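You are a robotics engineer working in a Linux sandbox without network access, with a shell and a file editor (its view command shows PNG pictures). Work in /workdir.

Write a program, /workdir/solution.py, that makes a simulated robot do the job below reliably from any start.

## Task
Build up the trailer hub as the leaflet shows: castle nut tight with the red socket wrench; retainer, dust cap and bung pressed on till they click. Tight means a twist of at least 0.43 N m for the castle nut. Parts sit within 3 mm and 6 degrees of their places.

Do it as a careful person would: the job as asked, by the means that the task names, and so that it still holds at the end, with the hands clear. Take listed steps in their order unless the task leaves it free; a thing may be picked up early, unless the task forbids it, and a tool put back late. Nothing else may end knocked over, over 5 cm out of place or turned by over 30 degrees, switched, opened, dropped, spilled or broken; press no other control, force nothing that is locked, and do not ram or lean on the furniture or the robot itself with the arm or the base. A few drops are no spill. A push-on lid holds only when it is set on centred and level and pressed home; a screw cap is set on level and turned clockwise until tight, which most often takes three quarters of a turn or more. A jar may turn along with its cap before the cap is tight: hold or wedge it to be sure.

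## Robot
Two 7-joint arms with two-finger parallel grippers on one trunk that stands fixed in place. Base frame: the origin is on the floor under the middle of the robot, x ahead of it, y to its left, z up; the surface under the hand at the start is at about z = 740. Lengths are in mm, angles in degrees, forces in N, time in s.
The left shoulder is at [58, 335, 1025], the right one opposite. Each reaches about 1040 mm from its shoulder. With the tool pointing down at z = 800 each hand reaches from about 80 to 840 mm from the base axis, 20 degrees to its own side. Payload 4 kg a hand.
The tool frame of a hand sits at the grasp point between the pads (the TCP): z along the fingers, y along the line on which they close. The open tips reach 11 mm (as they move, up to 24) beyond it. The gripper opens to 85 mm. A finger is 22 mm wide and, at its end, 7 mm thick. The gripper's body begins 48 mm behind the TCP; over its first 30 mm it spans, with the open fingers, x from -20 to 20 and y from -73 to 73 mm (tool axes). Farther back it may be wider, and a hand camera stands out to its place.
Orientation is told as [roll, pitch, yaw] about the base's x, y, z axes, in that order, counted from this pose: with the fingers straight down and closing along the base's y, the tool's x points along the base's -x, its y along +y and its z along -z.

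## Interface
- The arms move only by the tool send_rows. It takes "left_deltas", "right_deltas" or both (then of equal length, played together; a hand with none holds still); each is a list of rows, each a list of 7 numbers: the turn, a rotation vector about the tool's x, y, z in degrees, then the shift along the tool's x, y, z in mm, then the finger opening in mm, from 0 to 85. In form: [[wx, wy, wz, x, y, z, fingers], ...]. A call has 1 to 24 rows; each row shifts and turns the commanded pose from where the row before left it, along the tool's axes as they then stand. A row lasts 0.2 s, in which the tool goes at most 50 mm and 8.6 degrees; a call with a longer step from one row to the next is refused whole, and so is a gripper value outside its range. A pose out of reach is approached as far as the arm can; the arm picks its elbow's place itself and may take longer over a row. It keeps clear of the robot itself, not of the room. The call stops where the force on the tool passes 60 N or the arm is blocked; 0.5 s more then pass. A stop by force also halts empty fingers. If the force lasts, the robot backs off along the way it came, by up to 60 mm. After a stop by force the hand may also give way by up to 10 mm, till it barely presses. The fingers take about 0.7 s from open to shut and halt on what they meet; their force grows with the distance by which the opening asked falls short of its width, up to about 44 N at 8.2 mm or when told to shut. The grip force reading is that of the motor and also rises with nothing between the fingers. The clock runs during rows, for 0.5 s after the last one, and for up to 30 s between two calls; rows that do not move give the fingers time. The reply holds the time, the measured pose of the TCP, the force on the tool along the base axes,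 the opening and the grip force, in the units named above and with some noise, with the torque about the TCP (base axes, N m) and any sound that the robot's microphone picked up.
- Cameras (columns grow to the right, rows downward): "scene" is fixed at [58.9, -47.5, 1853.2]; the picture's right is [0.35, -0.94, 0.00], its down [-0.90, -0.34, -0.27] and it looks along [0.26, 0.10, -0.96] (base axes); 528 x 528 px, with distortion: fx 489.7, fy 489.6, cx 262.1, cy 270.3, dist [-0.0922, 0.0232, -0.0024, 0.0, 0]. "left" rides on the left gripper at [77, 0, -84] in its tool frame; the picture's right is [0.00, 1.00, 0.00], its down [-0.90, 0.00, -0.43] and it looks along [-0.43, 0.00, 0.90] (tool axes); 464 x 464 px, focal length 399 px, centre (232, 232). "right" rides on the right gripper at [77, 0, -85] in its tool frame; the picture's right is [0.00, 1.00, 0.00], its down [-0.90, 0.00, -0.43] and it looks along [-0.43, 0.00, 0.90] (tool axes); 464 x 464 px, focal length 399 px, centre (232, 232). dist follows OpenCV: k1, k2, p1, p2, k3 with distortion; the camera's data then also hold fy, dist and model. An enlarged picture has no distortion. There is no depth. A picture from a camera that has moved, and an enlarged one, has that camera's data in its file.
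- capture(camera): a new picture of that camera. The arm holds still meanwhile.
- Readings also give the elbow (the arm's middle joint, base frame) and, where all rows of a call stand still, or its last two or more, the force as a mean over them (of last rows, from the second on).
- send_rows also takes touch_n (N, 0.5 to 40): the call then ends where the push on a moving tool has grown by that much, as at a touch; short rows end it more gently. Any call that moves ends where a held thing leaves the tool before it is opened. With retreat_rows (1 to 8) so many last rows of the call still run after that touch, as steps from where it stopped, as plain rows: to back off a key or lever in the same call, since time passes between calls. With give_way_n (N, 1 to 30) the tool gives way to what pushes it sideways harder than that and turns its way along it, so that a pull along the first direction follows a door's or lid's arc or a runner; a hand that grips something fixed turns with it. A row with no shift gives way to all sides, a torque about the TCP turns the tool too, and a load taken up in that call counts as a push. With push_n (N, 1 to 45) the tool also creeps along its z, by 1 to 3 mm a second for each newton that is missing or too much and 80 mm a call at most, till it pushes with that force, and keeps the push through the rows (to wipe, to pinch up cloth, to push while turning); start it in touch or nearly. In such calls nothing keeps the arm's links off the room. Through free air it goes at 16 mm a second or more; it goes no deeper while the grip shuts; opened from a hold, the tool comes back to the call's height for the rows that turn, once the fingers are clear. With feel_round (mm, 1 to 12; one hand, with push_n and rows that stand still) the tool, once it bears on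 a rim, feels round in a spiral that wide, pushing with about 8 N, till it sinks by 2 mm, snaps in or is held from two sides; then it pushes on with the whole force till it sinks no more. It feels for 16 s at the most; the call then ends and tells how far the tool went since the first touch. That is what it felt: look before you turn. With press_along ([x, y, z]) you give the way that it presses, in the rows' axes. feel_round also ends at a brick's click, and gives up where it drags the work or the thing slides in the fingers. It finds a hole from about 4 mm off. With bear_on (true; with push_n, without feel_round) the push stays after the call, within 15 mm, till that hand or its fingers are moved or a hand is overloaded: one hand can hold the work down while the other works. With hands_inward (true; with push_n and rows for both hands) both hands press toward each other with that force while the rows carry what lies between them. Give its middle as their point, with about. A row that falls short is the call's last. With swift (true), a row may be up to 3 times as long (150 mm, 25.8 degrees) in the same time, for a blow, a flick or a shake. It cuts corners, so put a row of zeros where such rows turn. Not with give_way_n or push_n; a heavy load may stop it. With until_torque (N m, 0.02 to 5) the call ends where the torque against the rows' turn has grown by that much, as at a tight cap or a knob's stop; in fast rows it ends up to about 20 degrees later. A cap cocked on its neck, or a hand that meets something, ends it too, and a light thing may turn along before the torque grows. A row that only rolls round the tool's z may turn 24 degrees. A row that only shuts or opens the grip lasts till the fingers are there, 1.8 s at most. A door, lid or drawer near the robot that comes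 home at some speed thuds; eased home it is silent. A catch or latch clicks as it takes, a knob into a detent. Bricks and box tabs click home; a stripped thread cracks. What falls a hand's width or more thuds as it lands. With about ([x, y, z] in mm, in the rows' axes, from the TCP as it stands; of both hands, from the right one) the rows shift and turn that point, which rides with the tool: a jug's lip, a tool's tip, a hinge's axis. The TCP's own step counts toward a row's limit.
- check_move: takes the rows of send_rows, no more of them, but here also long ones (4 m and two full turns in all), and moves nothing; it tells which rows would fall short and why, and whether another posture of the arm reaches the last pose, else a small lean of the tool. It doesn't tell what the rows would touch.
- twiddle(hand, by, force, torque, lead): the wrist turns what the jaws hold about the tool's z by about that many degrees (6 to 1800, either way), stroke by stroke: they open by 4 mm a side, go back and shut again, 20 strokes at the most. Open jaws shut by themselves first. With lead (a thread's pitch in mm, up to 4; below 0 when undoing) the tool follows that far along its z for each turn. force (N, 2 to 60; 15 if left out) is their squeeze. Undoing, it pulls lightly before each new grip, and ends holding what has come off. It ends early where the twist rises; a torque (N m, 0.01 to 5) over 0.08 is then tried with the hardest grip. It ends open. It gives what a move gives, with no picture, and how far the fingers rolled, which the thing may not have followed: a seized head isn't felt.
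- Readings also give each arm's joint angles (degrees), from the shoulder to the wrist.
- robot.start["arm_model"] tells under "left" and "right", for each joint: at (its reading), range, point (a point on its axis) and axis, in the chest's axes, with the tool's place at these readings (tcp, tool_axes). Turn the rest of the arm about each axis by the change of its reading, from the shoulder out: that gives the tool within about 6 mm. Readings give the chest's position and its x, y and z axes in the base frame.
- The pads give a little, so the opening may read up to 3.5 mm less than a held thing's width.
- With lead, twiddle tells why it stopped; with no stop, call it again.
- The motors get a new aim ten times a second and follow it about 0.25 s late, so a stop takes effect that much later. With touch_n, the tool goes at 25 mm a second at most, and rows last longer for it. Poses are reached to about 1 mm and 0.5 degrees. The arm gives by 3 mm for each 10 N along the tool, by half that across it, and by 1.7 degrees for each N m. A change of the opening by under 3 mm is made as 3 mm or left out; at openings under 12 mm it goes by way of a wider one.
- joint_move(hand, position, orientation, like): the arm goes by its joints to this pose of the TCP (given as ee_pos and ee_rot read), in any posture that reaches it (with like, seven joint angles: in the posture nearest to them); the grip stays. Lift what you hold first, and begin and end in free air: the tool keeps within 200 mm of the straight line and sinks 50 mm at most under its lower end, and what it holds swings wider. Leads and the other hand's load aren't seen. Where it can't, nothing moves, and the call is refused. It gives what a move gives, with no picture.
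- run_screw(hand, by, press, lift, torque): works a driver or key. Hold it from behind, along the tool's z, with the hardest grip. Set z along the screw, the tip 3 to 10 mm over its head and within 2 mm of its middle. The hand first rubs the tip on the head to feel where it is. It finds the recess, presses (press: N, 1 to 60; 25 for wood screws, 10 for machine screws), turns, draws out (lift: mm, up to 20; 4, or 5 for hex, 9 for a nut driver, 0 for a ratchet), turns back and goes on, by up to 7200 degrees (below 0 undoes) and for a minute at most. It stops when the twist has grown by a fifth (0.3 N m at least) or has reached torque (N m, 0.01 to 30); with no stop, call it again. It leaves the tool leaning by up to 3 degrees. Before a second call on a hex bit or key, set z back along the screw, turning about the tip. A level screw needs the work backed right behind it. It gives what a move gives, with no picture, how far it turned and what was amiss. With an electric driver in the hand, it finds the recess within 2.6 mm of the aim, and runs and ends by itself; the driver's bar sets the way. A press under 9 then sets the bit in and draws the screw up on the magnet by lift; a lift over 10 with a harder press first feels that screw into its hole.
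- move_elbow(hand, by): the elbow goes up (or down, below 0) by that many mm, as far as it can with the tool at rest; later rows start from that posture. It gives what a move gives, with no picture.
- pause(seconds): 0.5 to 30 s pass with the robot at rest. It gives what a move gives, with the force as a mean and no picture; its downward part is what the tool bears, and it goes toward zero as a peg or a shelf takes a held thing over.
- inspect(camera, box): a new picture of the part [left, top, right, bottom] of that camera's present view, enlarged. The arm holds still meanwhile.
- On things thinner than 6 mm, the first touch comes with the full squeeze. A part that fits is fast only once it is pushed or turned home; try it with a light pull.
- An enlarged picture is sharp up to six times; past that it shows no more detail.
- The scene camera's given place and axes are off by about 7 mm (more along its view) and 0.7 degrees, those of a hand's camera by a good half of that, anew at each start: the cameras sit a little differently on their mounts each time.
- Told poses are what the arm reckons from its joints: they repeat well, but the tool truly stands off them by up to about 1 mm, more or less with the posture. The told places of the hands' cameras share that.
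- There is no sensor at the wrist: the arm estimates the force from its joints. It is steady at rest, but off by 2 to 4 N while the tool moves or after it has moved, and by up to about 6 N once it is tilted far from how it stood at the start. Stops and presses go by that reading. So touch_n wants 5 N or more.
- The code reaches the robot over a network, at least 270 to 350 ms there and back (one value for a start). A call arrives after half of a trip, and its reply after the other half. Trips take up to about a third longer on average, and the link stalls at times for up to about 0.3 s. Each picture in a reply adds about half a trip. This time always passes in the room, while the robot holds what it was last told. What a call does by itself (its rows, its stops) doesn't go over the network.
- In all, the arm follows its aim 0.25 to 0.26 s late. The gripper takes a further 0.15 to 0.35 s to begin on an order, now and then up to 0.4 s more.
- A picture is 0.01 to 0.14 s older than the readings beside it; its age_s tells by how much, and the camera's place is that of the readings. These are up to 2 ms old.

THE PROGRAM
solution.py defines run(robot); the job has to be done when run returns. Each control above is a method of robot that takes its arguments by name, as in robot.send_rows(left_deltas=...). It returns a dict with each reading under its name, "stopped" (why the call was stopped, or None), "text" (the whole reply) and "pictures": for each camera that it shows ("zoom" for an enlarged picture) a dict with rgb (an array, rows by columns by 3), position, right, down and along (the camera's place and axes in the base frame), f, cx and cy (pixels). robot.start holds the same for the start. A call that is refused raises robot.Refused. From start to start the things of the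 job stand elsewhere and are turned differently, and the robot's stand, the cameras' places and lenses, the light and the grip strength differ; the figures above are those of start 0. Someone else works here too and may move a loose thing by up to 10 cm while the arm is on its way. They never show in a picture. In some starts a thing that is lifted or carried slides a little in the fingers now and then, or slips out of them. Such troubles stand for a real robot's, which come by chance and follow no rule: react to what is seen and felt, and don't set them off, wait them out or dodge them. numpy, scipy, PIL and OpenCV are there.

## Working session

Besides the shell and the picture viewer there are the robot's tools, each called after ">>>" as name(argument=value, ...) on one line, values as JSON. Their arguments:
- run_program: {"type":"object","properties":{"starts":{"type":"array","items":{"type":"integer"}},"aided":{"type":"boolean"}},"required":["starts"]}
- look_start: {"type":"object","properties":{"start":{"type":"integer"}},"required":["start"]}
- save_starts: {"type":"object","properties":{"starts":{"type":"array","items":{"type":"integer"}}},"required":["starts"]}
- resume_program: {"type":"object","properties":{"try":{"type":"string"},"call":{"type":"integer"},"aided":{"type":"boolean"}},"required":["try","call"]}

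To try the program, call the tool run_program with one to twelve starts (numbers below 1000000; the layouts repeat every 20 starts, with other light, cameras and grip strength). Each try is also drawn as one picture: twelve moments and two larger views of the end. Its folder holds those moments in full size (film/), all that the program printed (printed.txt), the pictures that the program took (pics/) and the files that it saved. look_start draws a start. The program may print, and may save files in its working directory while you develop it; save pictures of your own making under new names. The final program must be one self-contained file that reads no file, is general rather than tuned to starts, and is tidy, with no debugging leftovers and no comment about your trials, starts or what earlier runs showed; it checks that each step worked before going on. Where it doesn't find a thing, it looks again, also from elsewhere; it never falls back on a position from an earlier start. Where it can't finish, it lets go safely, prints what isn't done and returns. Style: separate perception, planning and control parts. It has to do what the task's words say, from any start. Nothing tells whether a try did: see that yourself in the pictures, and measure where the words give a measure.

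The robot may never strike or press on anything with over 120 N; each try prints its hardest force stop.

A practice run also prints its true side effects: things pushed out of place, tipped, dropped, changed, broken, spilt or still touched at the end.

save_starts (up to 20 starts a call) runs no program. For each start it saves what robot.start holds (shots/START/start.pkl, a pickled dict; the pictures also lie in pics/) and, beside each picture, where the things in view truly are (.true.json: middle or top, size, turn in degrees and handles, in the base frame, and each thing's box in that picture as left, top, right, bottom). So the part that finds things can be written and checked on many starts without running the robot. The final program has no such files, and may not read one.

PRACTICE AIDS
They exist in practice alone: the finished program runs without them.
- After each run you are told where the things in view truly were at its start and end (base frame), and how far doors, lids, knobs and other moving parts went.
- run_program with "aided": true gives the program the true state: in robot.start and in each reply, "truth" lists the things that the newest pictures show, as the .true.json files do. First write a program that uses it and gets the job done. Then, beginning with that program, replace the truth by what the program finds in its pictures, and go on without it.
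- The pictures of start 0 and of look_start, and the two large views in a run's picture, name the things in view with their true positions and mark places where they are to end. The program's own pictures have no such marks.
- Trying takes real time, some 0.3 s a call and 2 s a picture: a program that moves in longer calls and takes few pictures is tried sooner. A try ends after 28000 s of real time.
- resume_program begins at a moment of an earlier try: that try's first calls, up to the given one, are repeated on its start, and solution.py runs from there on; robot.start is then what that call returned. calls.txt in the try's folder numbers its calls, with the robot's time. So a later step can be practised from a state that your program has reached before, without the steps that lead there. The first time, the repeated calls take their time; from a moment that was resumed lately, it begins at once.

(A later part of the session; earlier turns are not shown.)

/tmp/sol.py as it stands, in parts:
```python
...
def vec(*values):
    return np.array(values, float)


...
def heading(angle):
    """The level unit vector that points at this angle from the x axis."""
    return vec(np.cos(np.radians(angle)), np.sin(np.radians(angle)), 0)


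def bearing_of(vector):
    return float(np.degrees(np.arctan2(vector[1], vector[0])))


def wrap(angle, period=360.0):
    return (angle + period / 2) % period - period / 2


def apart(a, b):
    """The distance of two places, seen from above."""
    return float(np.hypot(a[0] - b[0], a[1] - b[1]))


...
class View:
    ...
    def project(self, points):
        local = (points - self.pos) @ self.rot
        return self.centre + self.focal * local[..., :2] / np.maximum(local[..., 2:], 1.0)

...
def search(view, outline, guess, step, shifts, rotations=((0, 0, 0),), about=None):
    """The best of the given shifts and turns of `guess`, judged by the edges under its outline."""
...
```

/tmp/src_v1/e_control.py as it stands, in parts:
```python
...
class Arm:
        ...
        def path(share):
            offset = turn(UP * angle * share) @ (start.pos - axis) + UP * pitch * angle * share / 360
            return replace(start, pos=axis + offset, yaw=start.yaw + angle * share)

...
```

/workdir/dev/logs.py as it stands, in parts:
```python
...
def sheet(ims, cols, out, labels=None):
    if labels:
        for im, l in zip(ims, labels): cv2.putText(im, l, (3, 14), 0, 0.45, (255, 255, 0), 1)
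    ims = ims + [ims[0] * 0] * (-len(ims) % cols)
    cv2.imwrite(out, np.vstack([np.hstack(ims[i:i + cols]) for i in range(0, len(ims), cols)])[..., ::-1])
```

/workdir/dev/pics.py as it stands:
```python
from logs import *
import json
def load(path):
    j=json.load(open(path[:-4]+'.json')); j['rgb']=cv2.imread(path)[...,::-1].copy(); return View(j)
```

>>> run_program(starts=[0,1,2,3,5,7,9,12,14,16,17,19], aided=true)

```text
start 0: the program ran to its end; ended at 2217 s after 913 calls; force stops 0; side effects: none; picture: runs/047_start0/film.png
truly, at the start (base frame, mm): grease seal middle [604.0, 178.0, 744.0], turned 43.0 degrees; large bearing middle [652.0, 421.0, 747.0], turned 26.0 degrees; hub casting middle [384.0, 294.0, 775.0], turned -169.0 degrees; small bearing middle [601.0, 302.0, 747.0], turned -155.0 degrees; spindle washer middle [370.0, 10.0, 760.0], turned -90.0 degrees; castle nut middle [279.0, 25.0, 747.0], turned 102.0 degrees; nut retainer middle [296.0, -225.0, 746.0], turned 55.0 degrees; dust cap middle [341.0, 102.0, 759.0], turned -121.0 degrees; rubber bung middle [514.0, 10.0, 747.0], turned -176.0 degrees; red socket wrench middle [552.0, -115.0, 779.0], turned -115.0 degrees; trailer hub leaflet middle [779.0, 132.0, 873.0], turned -83.0 degrees
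truly, at the end (base frame, mm): large bearing middle [480.0, 150.0, 806.0], turned -58.0 degrees; hub casting middle [480.0, 150.0, 825.0], turned -180.0 degrees; small bearing middle [601.0, 302.0, 747.0], turned -155.0 degrees; spindle washer middle [323.0, 7.0, 742.0], turned 123.0 degrees; castle nut middle [279.0, 25.0, 747.0], turned 102.0 degrees; dust cap middle [341.0, 102.0, 759.0], turned -121.0 degrees; rubber bung middle [514.0, 10.0, 747.0], turned -176.0 degrees
the nut retainer isn't to be seen

start 1: the program ran to its end; ended at 1243 s after 568 calls; force stops 0; side effects: none; picture: runs/047_start1/film.png
truly, at the start (base frame, mm): grease seal middle [427.0, 334.0, 744.0], turned 51.0 degrees; large bearing middle [388.0, 157.0, 747.0], turned 66.0 degrees; hub casting middle [513.0, 179.0, 775.0], turned -5.0 degrees; small bearing middle [632.0, 407.0, 747.0], turned -15.0 degrees; spindle washer middle [470.0, -90.0, 760.0], turned -90.0 degrees; castle nut middle [719.0, 1.0, 747.0], turned 129.0 degrees; nut retainer middle [448.0, -8.0, 746.0], turned 52.0 degrees; dust cap middle [584.0, -230.0, 759.0], turned 29.0 degrees; rubber bung middle [516.0, -372.0, 747.0], turned 126.0 degrees
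truly, at the end (base frame, mm): hub casting middle [580.0, 50.0, 825.0], turned 0.0 degrees; small bearing middle [588.0, 301.0, 747.0], turned 23.0 degrees; spindle washer middle [470.0, -90.0, 760.0], turned -90.0 degrees; castle nut middle [716.0, 0.0, 747.0], turned 69.0 degrees; nut retainer middle [448.0, -8.0, 746.0], turned 52.0 degrees; dust cap middle [584.0, -231.0, 759.0], turned 69.0 degrees; rubber bung middle [516.0, -372.0, 747.0], turned 126.0 degrees; red socket wrench middle [694.0, -319.0, 779.0], turned -114.0 degrees
castle nut ok 296
small bearing ok 280
dust cap ok 322

start 2: the program ran to its end; ended at 1132 s after 502 calls; force stops 0; side effects: none; picture: runs/047_start2/film.png
truly, at the start (base frame, mm): grease seal middle [420.0, 236.0, 744.0], turned -170.0 degrees; large bearing middle [283.0, 174.0, 747.0], turned 13.0 degrees; hub casting middle [425.0, 386.0, 775.0], turned -27.0 degrees; small bearing middle [291.0, 406.0, 747.0], turned 40.0 degrees; spindle washer middle [320.0, -90.0, 760.0], turned -90.0 degrees; castle nut middle [402.0, -62.0, 747.0], turned 33.0 degrees; nut retainer middle [269.0, -192.0, 746.0], turned -75.0 degrees; dust cap middle [303.0, -290.0, 759.0], turned 9.0 degrees; rubber bung middle [481.0, -131.0, 747.0], turned -53.0 degrees; red socket wrench middle [495.0, -286.0, 779.0], turned -102.0 degrees
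truly, at the end (base frame, mm): hub casting middle [430.0, 50.0, 825.0], turned 1.0 degrees; small bearing middle [291.0, 406.0, 747.0], turned 40.0 degrees; spindle washer middle [320.0, -90.0, 760.0], turned -90.0 degrees; castle nut middle [402.0, -63.0, 747.0], turned -86.0 degrees; nut retainer middle [269.0, -192.0, 746.0], turned -75.0 degrees; dust cap middle [359.0, -152.0, 763.0], turned -101.0 degrees; rubber bung middle [468.0, 338.0, 747.0], turned -62.0 degrees; red socket wrench middle [495.0, -286.0, 779.0], turned -102.0 degrees
dust cap slip
castle nut ok 299
rubber bung slip

start 3: the program ran to its end; ended at 3882 s after 1468 calls; force stops 0; side effects: none; picture: runs/047_start3/film.png
truly, at the start (base frame, mm): grease seal middle [371.0, 58.0, 744.0], turned 30.0 degrees; large bearing middle [605.0, 149.0, 747.0], turned -60.0 degrees; hub casting middle [461.0, 200.0, 775.0], turned 21.0 degrees; small bearing middle [483.0, 354.0, 747.0], turned -139.0 degrees; spindle washer middle [420.0, -140.0, 760.0], turned -90.0 degrees; castle nut middle [358.0, -87.0, 747.0], turned 48.0 degrees; nut retainer middle [510.0, -236.0, 746.0], turned 118.0 degrees; dust cap middle [386.0, -253.0, 759.0], turned 164.0 degrees; rubber bung middle [617.0, -194.0, 747.0], turned -100.0 degrees; red socket wrench middle [597.0, -336.0, 779.0], turned -107.0 degrees
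truly, at the end (base frame, mm): 
dust cap ok 246
small bearing slip
castle nut slip
spindle washer slip
rubber bung slip
the nut retainer isn't to be seen

start 5: the program ran to its end; ended at 1157 s after 510 calls; force stops 0; side effects: none; picture: runs/047_start5/film.png
truly, at the start (base frame, mm): grease seal middle [305.0, 168.0, 744.0], turned -99.0 degrees; large bearing middle [272.0, 343.0, 747.0], turned 162.0 degrees; hub casting middle [459.0, 186.0, 775.0], turned 55.0 degrees; small bearing middle [350.0, 325.0, 747.0], turned -85.0 degrees; spindle washer middle [320.0, -140.0, 760.0], turned -90.0 degrees; castle nut middle [580.0, 5.0, 747.0], turned 58.0 degrees; nut retainer middle [471.0, -163.0, 746.0], turned 110.0 degrees; dust cap middle [299.0, -274.0, 759.0], turned -4.0 degrees; rubber bung middle [544.0, -67.0, 747.0], turned 47.0 degrees; red socket wrench middle [564.0, -317.0, 779.0], turned -89.0 degrees; trailer hub leaflet middle [744.0, 8.0, 873.0], turned -85.0 degrees
truly, at the end (base frame, mm): hub casting middle [430.0, 0.0, 825.0], turned 116.0 degrees; small bearing middle [500.0, -82.0, 753.0], turned -26.0 degrees; spindle washer middle [320.0, -140.0, 760.0], turned -90.0 degrees; castle nut middle [579.0, 5.0, 747.0], turned 60.0 degrees; nut retainer middle [471.0, -163.0, 746.0], turned 110.0 degrees; dust cap middle [299.0, -275.0, 759.0], turned -131.0 degrees; rubber bung middle [545.0, -67.0, 747.0], turned 132.0 degrees; red socket wrench middle [564.0, -317.0, 779.0], turned -89.0 degrees
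small bearing slip
dust cap ok 274
rubber bung ok 228
castle nut ok 190

start 7: the program ran to its end; ended at 1148 s after 529 calls; force stops 0; side effects: none; picture: runs/047_start7/film.png
truly, at the start (base frame, mm): grease seal middle [332.0, -4.0, 744.0], turned -108.0 degrees; large bearing middle [403.0, 82.0, 747.0], turned -60.0 degrees; hub casting middle [538.0, 218.0, 775.0], turned 77.0 degrees; small bearing middle [404.0, 272.0, 747.0], turned 67.0 degrees; spindle washer middle [370.0, -190.0, 760.0], turned -90.0 degrees; castle nut middle [620.0, -114.0, 747.0], turned 34.0 degrees; nut retainer middle [436.0, -322.0, 746.0], turned -72.0 degrees; dust cap middle [374.0, -427.0, 759.0], turned 113.0 degrees; rubber bung middle [307.0, -105.0, 747.0], turned 136.0 degrees; red socket wrench middle [531.0, -262.0, 779.0], turned -124.0 degrees; trailer hub leaflet middle [773.0, -162.0, 873.0], turned -86.0 degrees
truly, at the end (base frame, mm): large bearing middle [480.0, -51.0, 806.0], turned -67.0 degrees; hub casting middle [480.0, -51.0, 825.0], turned 91.0 degrees; small bearing middle [404.0, 272.0, 747.0], turned 67.0 degrees; spindle washer middle [369.0, -191.0, 760.0], turned -14.0 degrees; castle nut middle [620.0, -114.0, 747.0], turned 34.0 degrees; nut retainer middle [438.0, -51.0, 756.0], turned -119.0 degrees; dust cap middle [374.0, -427.0, 759.0], turned 113.0 degrees; rubber bung middle [307.0, -105.0, 747.0], turned 136.0 degrees; red socket wrench middle [531.0, -262.0, 779.0], turned -124.0 degrees
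spindle washer ok 244
the nut retainer isn't to be seen

start 9: the program ran to its end; ended at 1163 s after 489 calls; force stops 0; side effects: none; picture: runs/047_start9/film.png
truly, at the start (base frame, mm): grease seal middle [554.0, 64.0, 744.0], turned 62.0 degrees; large bearing middle [380.0, 5.0, 747.0], turned 30.0 degrees; hub casting middle [571.0, 206.0, 775.0], turned 38.0 degrees; small bearing middle [372.0, 248.0, 747.0], turned 147.0 degrees; spindle washer middle [420.0, -240.0, 760.0], turned -90.0 degrees; castle nut middle [396.0, -78.0, 747.0], turned -15.0 degrees; nut retainer middle [340.0, -107.0, 746.0], turned -63.0 degrees; dust cap middle [646.0, -177.0, 759.0], turned 90.0 degrees; rubber bung middle [558.0, -237.0, 747.0], turned 178.0 degrees; red socket wrench middle [581.0, -462.0, 779.0], turned -51.0 degrees
truly, at the end (base frame, mm): large bearing middle [530.0, -100.0, 806.0], turned 36.0 degrees; hub casting middle [530.0, -100.0, 825.0], turned 90.0 degrees; small bearing middle [372.0, 248.0, 747.0], turned 147.0 degrees; spindle washer middle [420.0, -240.0, 760.0], turned -90.0 degrees; castle nut middle [396.0, -78.0, 747.0], turned -15.0 degrees; dust cap middle [646.0, -177.0, 759.0], turned 90.0 degrees; rubber bung middle [558.0, -237.0, 747.0], turned 178.0 degrees; red socket wrench middle [581.0, -462.0, 779.0], turned -51.0 degrees
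the nut retainer isn't to be seen

start 12: the program ran to its end; ended at 2026 s after 855 calls; force stops 0; side effects: none; picture: runs/047_start12/film.png
truly, at the start (base frame, mm): grease seal middle [516.0, 313.0, 744.0], turned 94.0 degrees; large bearing middle [345.0, 93.0, 747.0], turned -172.0 degrees; hub casting middle [538.0, 497.0, 775.0], turned 84.0 degrees; small bearing middle [319.0, 322.0, 747.0], turned -125.0 degrees; spindle washer middle [370.0, 10.0, 760.0], turned -90.0 degrees; castle nut middle [470.0, -136.0, 747.0], turned -129.0 degrees; nut retainer middle [442.0, -47.0, 746.0], turned 40.0 degrees; dust cap middle [583.0, 48.0, 759.0], turned 121.0 degrees; rubber bung middle [529.0, -57.0, 747.0], turned -55.0 degrees; red socket wrench middle [503.0, -239.0, 779.0], turned -90.0 degrees
truly, at the end (base frame, mm): hub casting middle [480.0, 150.0, 825.0], turned 101.0 degrees; small bearing middle [319.0, 322.0, 747.0], turned 15.0 degrees; spindle washer middle [370.0, 10.0, 760.0], turned -90.0 degrees; castle nut middle [470.0, 117.0, 757.0], turned -168.0 degrees; nut retainer middle [442.0, -47.0, 746.0], turned 40.0 degrees; dust cap middle [583.0, 47.0, 759.0], turned 96.0 degrees; rubber bung middle [531.0, -58.0, 747.0], turned -149.0 degrees; red socket wrench middle [503.0, -239.0, 779.0], turned -90.0 degrees
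rubber bung ok 278
small bearing ok 157
dust cap ok 257
the castle nut can't be grasped

start 14: the program ran to its end; ended at 1143 s after 481 calls; force stops 1, the hardest at 60 N; side effects: none; picture: runs/047_start14/film.png
truly, at the start (base frame, mm): grease seal middle [338.0, 186.0, 744.0], turned 111.0 degrees; large bearing middle [389.0, 264.0, 747.0], turned -82.0 degrees; hub casting middle [522.0, 335.0, 775.0], turned -10.0 degrees; small bearing middle [375.0, 504.0, 747.0], turned -94.0 degrees; spindle washer middle [370.0, -40.0, 760.0], turned -90.0 degrees; castle nut middle [565.0, 56.0, 747.0], turned 16.0 degrees; nut retainer middle [523.0, -29.0, 746.0], turned 0.0 degrees; dust cap middle [343.0, 79.0, 759.0], turned -4.0 degrees; rubber bung middle [519.0, -83.0, 747.0], turned -55.0 degrees; red socket wrench middle [482.0, -251.0, 779.0], turned -65.0 degrees
truly, at the end (base frame, mm): hub casting middle [480.0, 100.0, 825.0], turned 0.0 degrees; small bearing middle [376.0, 504.0, 747.0], turned 121.0 degrees; spindle washer middle [370.0, -40.0, 760.0], turned 53.0 degrees; castle nut middle [565.0, 56.0, 747.0], turned 16.0 degrees; nut retainer middle [523.0, -29.0, 746.0], turned 0.0 degrees; dust cap middle [343.0, 79.0, 759.0], turned -4.0 degrees; rubber bung middle [519.0, -83.0, 747.0], turned -55.0 degrees; red socket wrench middle [482.0, -251.0, 779.0], turned -65.0 degrees
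spindle washer ok 101
small bearing ok 737

start 16: the program ran to its end; ended at 1385 s after 606 calls; force stops 0; side effects: none; picture: runs/047_start16/film.png
truly, at the start (base frame, mm): grease seal middle [461.0, 157.0, 744.0], turned 108.0 degrees; large bearing middle [262.0, 162.0, 747.0], turned -128.0 degrees; hub casting middle [492.0, 336.0, 775.0], turned -25.0 degrees; small bearing middle [263.0, 368.0, 747.0], turned -81.0 degrees; spindle washer middle [320.0, -140.0, 760.0], turned -90.0 degrees; castle nut middle [281.0, -14.0, 747.0], turned -105.0 degrees; nut retainer middle [316.0, -261.0, 746.0], turned 87.0 degrees; dust cap middle [437.0, -168.0, 759.0], turned -93.0 degrees; rubber bung middle [530.0, -109.0, 747.0], turned 42.0 degrees; red socket wrench middle [478.0, -280.0, 779.0], turned -80.0 degrees; trailer hub leaflet middle [737.0, -18.0, 873.0], turned -104.0 degrees
truly, at the end (base frame, mm): hub casting middle [430.0, 0.0, 825.0], turned 7.0 degrees; small bearing middle [263.0, 368.0, 747.0], turned -81.0 degrees; spindle washer middle [320.0, -140.0, 760.0], turned -90.0 degrees; castle nut middle [281.0, -14.0, 747.0], turned -105.0 degrees; nut retainer middle [316.0, -261.0, 746.0], turned 87.0 degrees; dust cap middle [437.0, -168.0, 759.0], turned -93.0 degrees; rubber bung middle [428.0, 34.0, 757.0], turned 43.0 degrees; red socket wrench middle [478.0, -280.0, 779.0], turned -80.0 degrees
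the rubber bung can't be grasped

start 17: the program ran to its end; ended at 1271 s after 543 calls; force stops 0; side effects: none; picture: runs/047_start17/film.png
truly, at the start (base frame, mm): grease seal middle [318.0, 99.0, 744.0], turned -26.0 degrees; large bearing middle [323.0, 188.0, 747.0], turned 45.0 degrees; hub casting middle [439.0, 455.0, 775.0], turned 152.0 degrees; small bearing middle [580.0, 125.0, 747.0], turned 93.0 degrees; spindle washer middle [370.0, -140.0, 760.0], turned -90.0 degrees; castle nut middle [303.0, -259.0, 747.0], turned -131.0 degrees; nut retainer middle [468.0, -177.0, 746.0], turned -20.0 degrees; dust cap middle [488.0, 138.0, 759.0], turned 115.0 degrees; rubber bung middle [572.0, -132.0, 747.0], turned -128.0 degrees; red socket wrench middle [557.0, -301.0, 779.0], turned -109.0 degrees
truly, at the end (base frame, mm): hub casting middle [480.0, 0.0, 825.0], turned 90.0 degrees; small bearing middle [580.0, 125.0, 747.0], turned 93.0 degrees; spindle washer middle [370.0, -140.0, 760.0], turned -90.0 degrees; castle nut middle [484.0, -34.0, 757.0], turned -80.0 degrees; nut retainer middle [468.0, -177.0, 746.0], turned -20.0 degrees; dust cap middle [488.0, 138.0, 759.0], turned 115.0 degrees; rubber bung middle [572.0, -132.0, 747.0], turned -128.0 degrees; red socket wrench middle [557.0, -301.0, 779.0], turned -109.0 degrees
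the castle nut can't be grasped

start 19: the program ran to its end; ended at 1156 s after 534 calls; force stops 0; side effects: axle dust cap on the floor; picture: runs/047_start19/film.png
truly, at the start (base frame, mm): grease seal middle [370.0, 252.0, 744.0], turned -58.0 degrees; large bearing middle [483.0, 431.0, 747.0], turned 23.0 degrees; hub casting middle [525.0, 299.0, 775.0], turned -104.0 degrees; small bearing middle [395.0, 360.0, 747.0], turned 115.0 degrees; spindle washer middle [320.0, -40.0, 760.0], turned -90.0 degrees; castle nut middle [288.0, 82.0, 747.0], turned -133.0 degrees; nut retainer middle [465.0, -197.0, 746.0], turned 157.0 degrees; dust cap middle [265.0, -196.0, 759.0], turned -159.0 degrees; rubber bung middle [414.0, -106.0, 747.0], turned 84.0 degrees; red socket wrench middle [562.0, -159.0, 779.0], turned -90.0 degrees; trailer hub leaflet middle [725.0, 41.0, 873.0], turned -88.0 degrees
truly, at the end (base frame, mm): hub casting middle [431.0, 100.0, 825.0], turned -88.0 degrees; small bearing middle [395.0, 360.0, 747.0], turned 115.0 degrees; spindle washer middle [319.0, -41.0, 760.0], turned 78.0 degrees; castle nut middle [288.0, 82.0, 747.0], turned -133.0 degrees; nut retainer middle [465.0, -195.0, 746.0], turned -47.0 degrees; rubber bung middle [416.0, -105.0, 747.0], turned 88.0 degrees
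spindle washer ok 233
nut retainer ok 152
the dust cap isn't to be seen
```

```bash
cd /workdir; for s in 1 2 5 19; do echo "=== $s"; awk '/== tuck/{f=1} f' runs/047_start$s/dbg.txt | grep -v "fits\|carry \[\|  held\|  hold\|fallen?" | cut -c1-150; done | head -190
```

```text
=== 1
 342 == tuck castle nut
 342   grasp right [716.7   4.1 740. ] roll 168 lean 4.0 aside 0 gap 12
 354   grasp right [717.3   3.6 740. ] roll 169 lean 4.0 aside 0 gap 12
 364   close 0.95 e(-1.0 1.7 0.0 y-0 t0) moved [ 0.7 -0.9  0. ]
 374   gripped [-0.1 -0.1  0.5] 24.1 [ 0. -1. -1.]
 395 TUCK castle nut r 63 az 112 [0.6 1.3 1.5]
 438   fetch left r 60 az 108 from 70 roll 92 lean 54.0 merit -6 open 37
 478   pinched [ 0.  -0.1 -0. ] 0.0 [ 0.7 -1.2 -1. ]
 485   missed
 513   fetch right r 50 az 115 from 140 roll 262 lean 54.0 merit -21 open 32
 546   pinched [-0.1  0.3 -0.6] 25.2 [1.7 0.3 1.7]
 568   set down 0.3 [ 0.8 -0.2  2.1]
 580   grasp right [ 475.1 -515.3  740. ] roll 197 lean 0.0 aside 0 gap 68
 593   close 0.9 e(-1.0 0.6 0.0 y-0 t0) moved [-0.1 -0.2  0. ]
 606   gripped [-0.2 -0.3  0.1] 24.1 [ 0.4  1.6 -0.7]
 629   set down 1.6 [-0.9  0.9  1.6]
 637 == tuck small bearing
 637   grasp left [629.7 410.9 740. ] roll 180 lean 0.0 aside 0 gap 106
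 645   grasp left [631.9 407.3 740. ] roll 180 lean 0.0 aside 0 gap 105
 656   close 1.0 e(0.0 0.6 0.5 t0) moved [0.1 0.3 0. ]
 673   gripped [-0.5 -0.4 -0.3] 38.9 [-0.7 -1.5  1.1]
 696 TUCK small bearing r 60 az -101 [ 0.6  0.3 -1.5]
 766    posture [ 503.2 -161.   959.1] [ 503.  -161.2  960. ] [ 62.7  44.4  77.3  90.  -43.7  80.9 -91.7]
 775   fetch right r 47 az -92 from -90 roll 122 lean 54.0 merit -23 open 47
 786    posture [578.8 -76.6 959.1] [578.4 -76.3 960. ] [-35.5  73.4 -86.2  87.5  31.1  48.5  56.5]
 810   pinched [ 0.4 -0.4 -0.4] 38.3 [-0.4  0.   1.9]
 832   set down 0.0 [-1.5  0.6  2.3]
 844   grasp right [ 510.5 -481.7  740. ] roll 180 lean 0.0 aside 0 gap 41
 856   close 1.0 e(-0.3 0.6 0.5 t0) moved [ 0.1 -0.7  0. ]
 865   gripped [ 0.2 -0.3  0.6] 38.9 [0.1 0.1 0.9]
 880   carry fell short [580.6 290.6 793.5] [ 57.4  84.3  51.2   2.2 -34.1  80.5 -51.9]
 885    posture [528.3 296.1 959.8] [632.4 407.6 960. ] [ 62.4  71.4  59.    2.6 -38.3  92.4 -52.2]
 887    posture [528.3 296.2 959.9] [632.4 407.6 960. ] [ 62.5  71.4  59.    2.6 -38.3  92.4 -52.2]
 910   set down 0.0 [0.5 0.8 2.2]
 917 == tuck dust cap
 917   grasp right [ 581.8 -228.7  740. ] roll 180 lean 0.0 aside 0 gap 40
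 920   grasp right [ 583.3 -228.8  740. ] roll 180 lean 0.0 aside 0 gap 40
 930   close 1.0 e(-0.6 0.6 0.0 t0) moved [ 0.1 -0.6  0. ]
 947   gripped [ 0.3  0.  -0.1] 43.5 [-0.9 -0.5  1.8]
 971 TUCK dust cap r 64 az 173 [1.2 0.9 0.5]
 983   grasp right [450.4  63.5 778. ] roll 90 lean 0.0 aside 0 gap 18
 999   close 0.63 e(-133.3 293.1 -0.0 t0) moved [ 0.3 -0.4  0. ]
1005   gripped [0.3 0.2 0.4] 48.4 [-0.3  0.6  2.1]
1025   set down -0.1 [-2.2  0.   0.3]
1036   tip right 180 roll 131 -31.0 85
1051   close 0.66 e(33.9 37.3 0.0 t0) moved [-0.3 -1.2  0. ]
1062   gripped [-0.4  0.1  0.1] 48.1 [ 0.  -0.1  2.2]
1073   set down -0.6 [ 0.  -1.   3.9]
1084   grasp right [ 608.9 -210.4  764.7] roll 130 lean 0.0 aside 0 gap 47
1098   close 0.66 e(-0.6 1.3 0.1 t95) moved [ 0.2 -0.3  0. ]
1107   gripped [ 0.3 -0.  -0.1] 43.2 [0.3 1.4 1.4]
1118   set down 0.2 [0.5 0.2 2.1]
1150   tip right 95 roll 268 -41.0 95.0
1164   close 0.79 e(-1.2 0.3 0.3 t95) moved [-0.7 -1.2  0. ]
1176   gripped [ 0.2 -0.3  0.2] 43.2 [-1.1 -0.5  3.2]
1190   set down 0.3 [0.6 1.5 1.8]
1201   grasp right [ 535.5 -267.8  740. ] roll 180 lean 0.0 aside 0 gap 40
1215   close 1.0 e(-0.7 0.7 0.0 t0) moved [-0.1 -0.5  0. ]
1224   gripped [-0.2 -0.2  0.3] 43.5 [0.7 0.6 0.8]
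1233   set down 0.4 [0.  0.6 0.7]
=== 2
 356 == tuck dust cap
 356   grasp right [ 301.1 -295.8  740. ] roll 180 lean -3.0 aside 0 gap 42
 366   grasp right [ 302.5 -290.9  740. ] roll 180 lean -2.0 aside 0 gap 42
 376   close 1.0 e(0.3 -0.9 0.0 t0) moved [0.8 0.  0. ]
 393   gripped [ 0.2 -0.2  0.3] 44.0 [-1.7  0.3 -1.4]
 415 TUCK dust cap r 63 az 171 [1.6 0.2 0.6]
 428   grasp right [314.2  38.4 778. ] roll 70 lean 0.0 aside 0 gap 21
 443   close 0.72 e(11.8 328.9 0.0 t0) moved [0.6 0.5 0. ]
 452   gripped [-0.2  0.3  1. ] 47.6 [1.  0.9 0.5]
 473   set down -0.0 [-0.2  1.2  0.2]
 484   tip right 180 roll 131 -31.0 85
 499   close 0.65 e(0.1 -2.2 0.0 t180) moved [-0.4 -0.6  0. ]
 513   gripped [ 0.5 -0.5 -0.3] 47.9 [-0.9 -1.5 -1.2]
 524   set down -1.3 [ 0.2  1.4 -0.8]
 536   tip right 95 roll 130 -41.0 95.0
 551   close 0.77 e(-0.4 -2.3 0.3 t95) moved [-0.6 -0.7  0. ]
 559   gripped [-0.1  0.2  0.2] 43.5 [-0.7  0.9  0.8]
 573   set down -0.6 [ 0.9  1.8 -2. ]
 585   grasp right [ 434.8 -484.4  740. ] roll 180 lean 0.0 aside 0 gap 78
 598   close 1.0 e(0.5 -1.3 0.0 t0) moved [0.7 0.1 0. ]
 609   gripped [-0.1  0.2  0.1] 44.0 [ 0.5  2.1 -2. ]
 615    stop [ 424.2 -336.5  802.3] [-0.1  0.8  0.6] stopped in row 11 (right hand): the held thing left the tool; the commanded pose is now th
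 617 == tuck castle nut
 617   grasp right [399.3 -68.  740. ] roll 331 lean 0.0 aside 0 gap 11
 623   grasp right [402.6 -62.3 740. ] roll 332 lean 0.0 aside 0 gap 10
 633   close 0.96 e(0.8 -1.1 0.0 y0 t0) moved [ 0.2 -0.8  0. ]
 646   gripped [-0.  -0.1  0.4] 24.0 [ 0.8  1.3 -2. ]
 655    posture [440.1 -75.7 959.9] [439.1 -75.8 960. ] [-36.7  82.  -99.9  98.7  39.3  62.2  54.1]
 677 TUCK castle nut r 61 az -105 [-0.1 -1.1 -0.5]
 714   fetch left r 51 az -114 from -140 roll 266 lean 54.0 merit -21 open 32
 750   pinched [-0.1  0.1  0.3] 0.0 [ 1.2 -0.9 -1.6]
 757   missed
 811   fetch right r 38 az -57 from -60 roll 100 lean 54.0 merit -40 open 32
 845   pinched [ 0.1  0.2 -0.1] 24.5 [-0.2  0.2 -4. ]
 862   set down -0.1 [-1.1  2.7 -0.5]
 874   grasp right [ 582.9 -445.9  740. ] roll 205 lean 0.0 aside 0 gap 76
 887   close 0.95 e(0.4 -0.8 0.0 y-1 t0) moved [0.5 0.  0. ]
 894   gripped [ 0.2  0.1 -0.2] 24.0 [-0.1  0.7 -1.8]
 910   set down 0.9 [ 1.   0.3 -1.2]
 916 == tuck rubber bung
 916   grasp right [ 480.2 -131.9  740. ] roll 180 lean 0.0 aside 0 gap 34
 918   grasp right [ 483.1 -132.1  740. ] roll 180 lean 0.0 aside 0 gap 33
 928   close 0.99 e(1.3 -1.2 0.0 t0) moved [-0.8 -0.1  0. ]
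 940   gripped [-1.1  0.3 -0.2] 24.8 [ 1.9  0.5 -1.9]
 957     ['heard: thud']
 957 TUCK rubber bung r 52 az 129 [  0.7  -0.5 140.2]
1047   tip left 90 roll 312 -36.0 90.0
1062   close 0.98 e(-0.2 0.2 -0.0 t90) moved [0.2 0.3 0. ]
1076   gripped [-0.2  0.9 -0. ] 25.2 [ 1.6 -0.5  0.5]
1086   set down 4.9 [0.3 0.6 0.4]
1099   grasp left [402.6 479.5 740. ] roll 180 lean 0.0 aside 0 gap 92
1111   close 0.99 e(0.6 -0.1 0.0 t0) moved [1.  0.4 0. ]
1120   gripped [-0.2  0.1  0.2] 24.8 [ 1.9 -0.2 -0.1]
1125    stop [481.2 311.7 795. ] [ 0.   0.3 -1.3] stopped in row 13 (left hand): the held thing left the tool; the commanded pose is now the
=== 5
 344 == tuck small bearing
 344   grasp left [351.6 325.9 740. ] roll 180 lean 0.0 aside 0 gap 189
 350   grasp left [351.5 325.6 740. ] roll 180 lean 0.0 aside 0 gap 189
 361   close 1.0 e(1.7 0.7 0.5 t0) moved [0.2 0.1 0. ]
 372   gripped [-0.2  0.1 -0.2] 38.4 [ 0.4 -1.2 -0.7]
 396 TUCK small bearing r 64 az -73 [-1.5 -0.3  0.5]
 409   fetch right r 55 az -63 from -40 roll 74 lean 54.0 merit -24 open 47
 445   pinched [-0.4  0.1  0.9] 36.9 [1.7 0.  0.1]
 457    stop [509.8 -93.8 795.9] [ 0.6 -0.2 -2. ] stopped in row 1 (right hand): the held thing left the tool; the commanded pose is now the
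 459 == tuck dust cap
 459   grasp right [ 296.9 -275.5  740. ] roll 180 lean -3.0 aside 0 gap 41
 467   grasp right [ 299.3 -273.2  740. ] roll 180 lean -2.0 aside 0 gap 43
 476   close 1.0 e(1.0 0.6 0.0 t0) moved [ 0.7 -0.2  0. ]
 487   gripped [-0.2  0.3  0.1] 44.0 [-0.1  0.3 -0.6]
 509 TUCK dust cap r 58 az 107 [ 0.5 -0.3 -2. ]
 522   grasp right [379.2 109.7 778. ] roll 130 lean 0.0 aside 0 gap 13
 537   close 0.74 e(0.7 0.6 0.0 t180) moved [ 0.5 -0.1  0. ]
 546   gripped [ 0.  -1.   0.4] 47.7 [ 0.9 -0.6 -0.2]
 565   set down -0.0 [-1.2  0.2  1.9]
 576   tip right 180 roll 81 -31.0 85
 592   close 0.71 e(58.8 -447.2 -0.0 t180) moved [ 0.7 -1.7  0. ]
 604   gripped [-0.2 -0.4  0.6] 48.4 [-0.7  0.1  3.5]
 616   set down -0.1 [ 1.   1.2 -0.6]
 628   tip right 95 roll 81 -41.0 95.0
 643   close 0.73 e(1.0 -0.6 0.3 t95) moved [ 1. -2.  0.]
 651   gripped [-0.1  0.1  0.2] 43.7 [1.1 0.2 1.3]
 665   set down -0.5 [ 1.  -0.1 -1.8]
 676   grasp right [ 437.7 -340.1  740. ] roll 180 lean 0.0 aside 0 gap 38
 690   close 0.0 e(59.7 -74.1 0.0 t0) moved [5. 8. 0.]
 690   missed
 696   grasp right [ 384.1 -256.8  740. ] roll 180 lean 0.0 aside 0 gap 46
 710   close 1.0 e(1.1 -0.0 -0.0 t0) moved [-0.  -1.3  0. ]
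 718   gripped [ 0.1  0.  -0.3] 43.1 [-0.2  0.5  1.4]
 727   set down 0.2 [ 1.  -0.9  0.1]
 733 == tuck rubber bung
 733   grasp right [541.8 -69.3 740. ] roll 230 lean 0.0 aside 0 gap 20
 736   grasp right [544.7 -65.5 740. ] roll 230 lean 0.0 aside 0 gap 21
 746   close 1.0 e(1.4 0.7 0.0 t0) moved [ 0.7 -0.8  0. ]
 758   gripped [0.5 0.1 0.3] 25.1 [ 0.4  0.6 -0.9]
 781 TUCK rubber bung r 58 az 165 [-1.1  0.4 -0.7]
 793    posture [ 369.5  -43.6 1000.5] [ 369.7  -43.1 1000. ] [  -1.9   56.5 -100.8   92.2   55.6   97.4  -52.6]
 850    posture [358.5 210.7 958.6] [353.9 212.  960. ] [ 87.6  30.6  94.3 117.1 -32.5  68.8 -90.3]
 857   fetch left r 50 az 162 from -170 roll 237 lean 54.0 merit -20 open 34
 884   pinched [ 0.2  0.2 -0.2] 24.5 [ 0.1 -1.2  0.3]
 907   set down 10.1 [-0.7 -2.3  0.1]
 919   grasp left [436.1 203.5 740. ] roll 180 lean 0.0 aside 0 gap 66
 931   close 0.97 e(2.1 0.0 0.0 t0) moved [ 1.  -0.4  0. ]
 941   gripped [-0.   0.4 -0.3] 25.1 [ 0.8 -0.5  0.4]
 955   set down -0.3 [ 2.  -1.2  1.2]
 962 == tuck castle nut
 962   grasp left [580.5   6.7 740. ] roll 127 lean 0.0 aside 0 gap 20
 964   grasp left [581.    6.2 740. ] roll 115 lean 0.0 aside 0 gap 19
 974   close 0.94 e(0.9 0.6 0.0 y1 t0) moved [-0.  -0.6  0. ]
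 980   gripped [ 0.2 -0.   0.3] 23.9 [ 0.7 -2.1  0. ]
1002 TUCK castle nut r 56 az 21 [-1.1 -0.3  0.9]
1049   fetch left r 52 az 15 from 60 roll 95 lean 54.0 merit -21 open 32
1060    posture [517.6  75.5 959. ] [517.1  75.6 960. ] [-25.1  71.8 -77.7  70.9  14.3  76.7  86.9]
1085   pinched [-0.1 -0.1 -0.2] 24.5 [ 2.6 -0.6 -0.4]
1099   set down -0.0 [ 3.6 -1.3  0.7]
1111   grasp left [511.6 274.5 740. ] roll 156 lean 0.0 aside 0 gap 55
1124   close 0.94 e(0.9 0.2 0.0 y2 t0) moved [ 0.3 -0.3  0. ]
1134   gripped [ 0.2 -0.6 -0.3] 23.9 [ 0.9 -3.6 -0.6]
1146   set down 1.8 [ 1.1 -1.8  0.6]
=== 19
 296 == tuck spindle washer
 296   grasp left [325.9 -34.5 758. ] roll 180 lean 0.0 aside 0 gap 38
 302   grasp left [320.6 -39.8 758. ] roll 180 lean 0.0 aside 0 gap 45
 312   close 0.99 e(0.4 -0.3 0.0 t0) moved [-0.2 -0.5  0. ]
 321   gripped [-0.2  0.2  0.3] 32.8 [ 1.  -1.1  0.6]
 346 TUCK spindle washer r 54 az -84 [0.5 1.5 0.5]
 409    posture [ 353.3 -111.9  960. ] [ 353.5 -111.7  960. ] [  93.5   32.    85.   110.1  -34.3   70.2 -106.5]
 416   fetch right r 47 az -77 from -100 roll 145 lean 54.0 merit -29 open 41
 449   pinched [-1.9  1.8  1.7] 31.9 [-4.3 -2.5 10.8]
```

```bash
cd /workdir; for s in 0 3 12 14 16 17; do echo "=== $s"; awk '/== tuck/{f=1} f' runs/047_start$s/dbg.txt | grep "TUCK\|fetch\|pinched\|missed\|stop\|heard" | cut -c1-130 | head -42; done
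```

```text
=== 0
 394 TUCK nut retainer r 47 az 54 [-0.9 -1.1 -2.4]
 705   missed
 962   missed
1320   missed
1577   missed
1685   missed
=== 3
 379 TUCK dust cap r 62 az 91 [-0.8 -0.5 -1.3]
 594    stop [483.9 354.6 883.2] [-0.3  0.6  0. ] stopped in row 4 (left hand): the held thing left the tool; the commanded pose i
 645 TUCK castle nut r 61 az 90 [0.7 0.2 1.3]
 670   fetch left r 49 az 89 from 90 roll 119 lean 54.0 merit -8 open 32
 709   pinched [-0.2  0.1 -0.2] 24.0 [2.  0.6 1.8]
 719    stop [444.1 222.2 787.7] [ 2.3 -0.2  1.4] stopped in row 10 (left hand): the held thing left the tool; the commanded pose 
 750     ['heard: thud']
 750    stop [416.7  23.7 936.6] [ 1.4 -0.3  0.9] stopped in row 3 (left hand): the held thing left the tool; the commanded pose i
 817 TUCK rubber bung r 63 az 109 [-0.4  1.   0.1]
 830   fetch left r 59 az 108 from 70 roll 99 lean 54.0 merit -7 open 37
 865   pinched [0.2 0.4 0.6] 24.0 [1.8 0.4 2. ]
 884    stop [549.7 214.3 794.5] [ 2.3 -0.5  1.7] stopped in row 9 (left hand): the held thing left the tool; the commanded pose i
 942 TUCK nut retainer r 63 az -22 [ 0.1  0.7 -1. ]
1109   missed
1912   missed
2216   missed
2586   missed
2733   missed
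3095   missed
=== 12
 389 TUCK rubber bung r 58 az 27 [0.2 0.6 0.2]
 431   fetch left r 50 az 23 from 70 roll 87 lean 54.0 merit -36 open 34
 460   pinched [-0.1  0.8 -0.2] 22.4 [-1.3 -2.5  3.3]
 467   missed
 507   fetch left r 47 az 22 from 70 roll 88 lean 54.0 merit -85 open 34
 545   pinched [ 0.3  0.2 -0. ] 23.6 [ 0.8 -2.3  2.9]
 665 TUCK small bearing r 66 az -167 [-0.3 -0.8 -0.5]
 683   fetch left r 59 az -178 from -170 roll 38 lean -35.0 merit -1 open 49
 711   pinched [-0.2 -0.7  1.3] 36.7 [ 0.1 -2.1  4. ]
 829 TUCK dust cap r 61 az 100 [ 0.2 -0.6 -0.1]
1093 TUCK castle nut r 58 az -92 [0.3 0.3 0.1]
1138   fetch right r 40 az -108 from -110 roll 157 lean 54.0 merit -36 open 32
1167   pinched [ 1.1 -3.7  3. ] 0.0 [-2.9 -7.   7.5]
1175   missed
1247   missed
1320   missed
1395   missed
1442   missed
1488   fetch left r 45 az -114 from -110 roll 282 lean 54.0 merit -56 open 32
1527   pinched [-0.3  0.3  0.2] 0.0 [-1.2 -2.5 -0.6]
1534   missed
1601   missed
1769   missed
1838   missed
1895   missed
1965   missed
2019   missed
=== 14
 352 TUCK spindle washer r 63 az 95 [-0.2  1.  -0.6]
 448 TUCK small bearing r 57 az 95 [ 1.7 -1.3 -0.2]
 550   fetch left r 45 az 98 from 100 roll 123 lean 54.0 merit -31 open 47
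 585   pinched [-0.3  9.8  6.3] 0.0 [-5.2 16.  15.8]
 594   missed
 699   fetch left r 44 az 91 from 70 roll 92 lean 54.0 merit -65 open 47
 743    stop [490.5 171.3 786.8] [ 1.9 -0.2  0.9] stopped in row 1 (left hand): the held thing left the tool; the commanded pose i
 743   pinched [ 5.1 10.9  6.7] 0.0 [ 1.9 -0.2  0.9]
 750   missed
1033   fetch left r 44 az 92 from 120 roll 143 lean 54.0 merit -87 open 47
1076   pinched [ 0.2  0.2 -0. ] 36.6 [ 2.4 -2.7  2.6]
=== 16
 441 TUCK rubber bung r 46 az 102 [ 0.3 -2.1 -2.1]
 521   fetch left r 39 az 94 from 90 roll 127 lean 54.0 merit -46 open 34
 558   pinched [-0.1  1.9  2.1] 14.5 [-0.3  0.3  3.8]
 566   missed
 603   missed
 648   missed
 721   missed
 758   missed
 920   missed
 967   missed
1056   missed
1136   missed
1175   missed
1341   missed
1378   missed
=== 17
 422 TUCK castle nut r 46 az -85 [-0.9 -0.2 -0.4]
 454   fetch right r 40 az -83 from -80 roll 113 lean 54.0 merit -35 open 32
 487   pinched [ 1.5 -3.1  1.9] 0.0 [ 2.8 -4.7  5. ]
 495   missed
 534   missed
 574   missed
 620   missed
 691   missed
 891   missed
 935   missed
 979   missed
1018   missed
1061   missed
1225   missed
1264   missed
```

```bash
cd /workdir; cat > /tmp/t2.py <<'E'
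import sys; sys.path.insert(0,'/workdir/dev')
from pics import *
import re
ims=[];labs=[]
for s,ax in ((0,(480,150)),(7,(480,-51)),(9,(530,-100)),(3,(530,0))):
    d='/workdir/runs/047_start%d/'%s
    l=[x for x in open(d+'dbg.txt') if 'TUCK nut ret' in x][0]; r,az=map(float,re.search(r'r (\d+) az (-?\d+)',l).groups())
    p=vec(*ax,756)+heading(az)*(r-6); n=0
    fs=sorted(glob.glob(d+'pics/*_left.png')+glob.glob(d+'pics/*_right.png'),key=lambda f:int(f.split('/')[-1].split('_')[0]))
    seen=[]
    for f in fs[::-1]:
        j=json.load(open(f[:-4]+'.json')); c=np.array(j['position'])
        if not(280<apart(c,ax)<320 and 1020<c[2]<1060 and abs(wrap(bearing_of(c[:2]-ax)-az))<70) or any(apart(c,q)<20 for q in seen): continue
        seen.append(c); v=load(f); x,y=v.project(p).astype(int)
        if not(60<x<404 and 60<y<404): continue
        ims.append(cv2.resize(v.rgb[y-60:y+60,x-60:x+60],(360,360),interpolation=cv2.INTER_CUBIC)); labs.append('%d %s'%(s,f.split('/')[-1]))
sheet(ims,4,'/tmp/m.png',labs); print(labs)
E
python3 /tmp/t2.py
```

```text
['0 954_left.png', '0 951_left.png', '7 562_left.png', '7 556_left.png', '9 519_right.png', '9 513_right.png', '9 510_right.png', '3 1496_right.png']
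```

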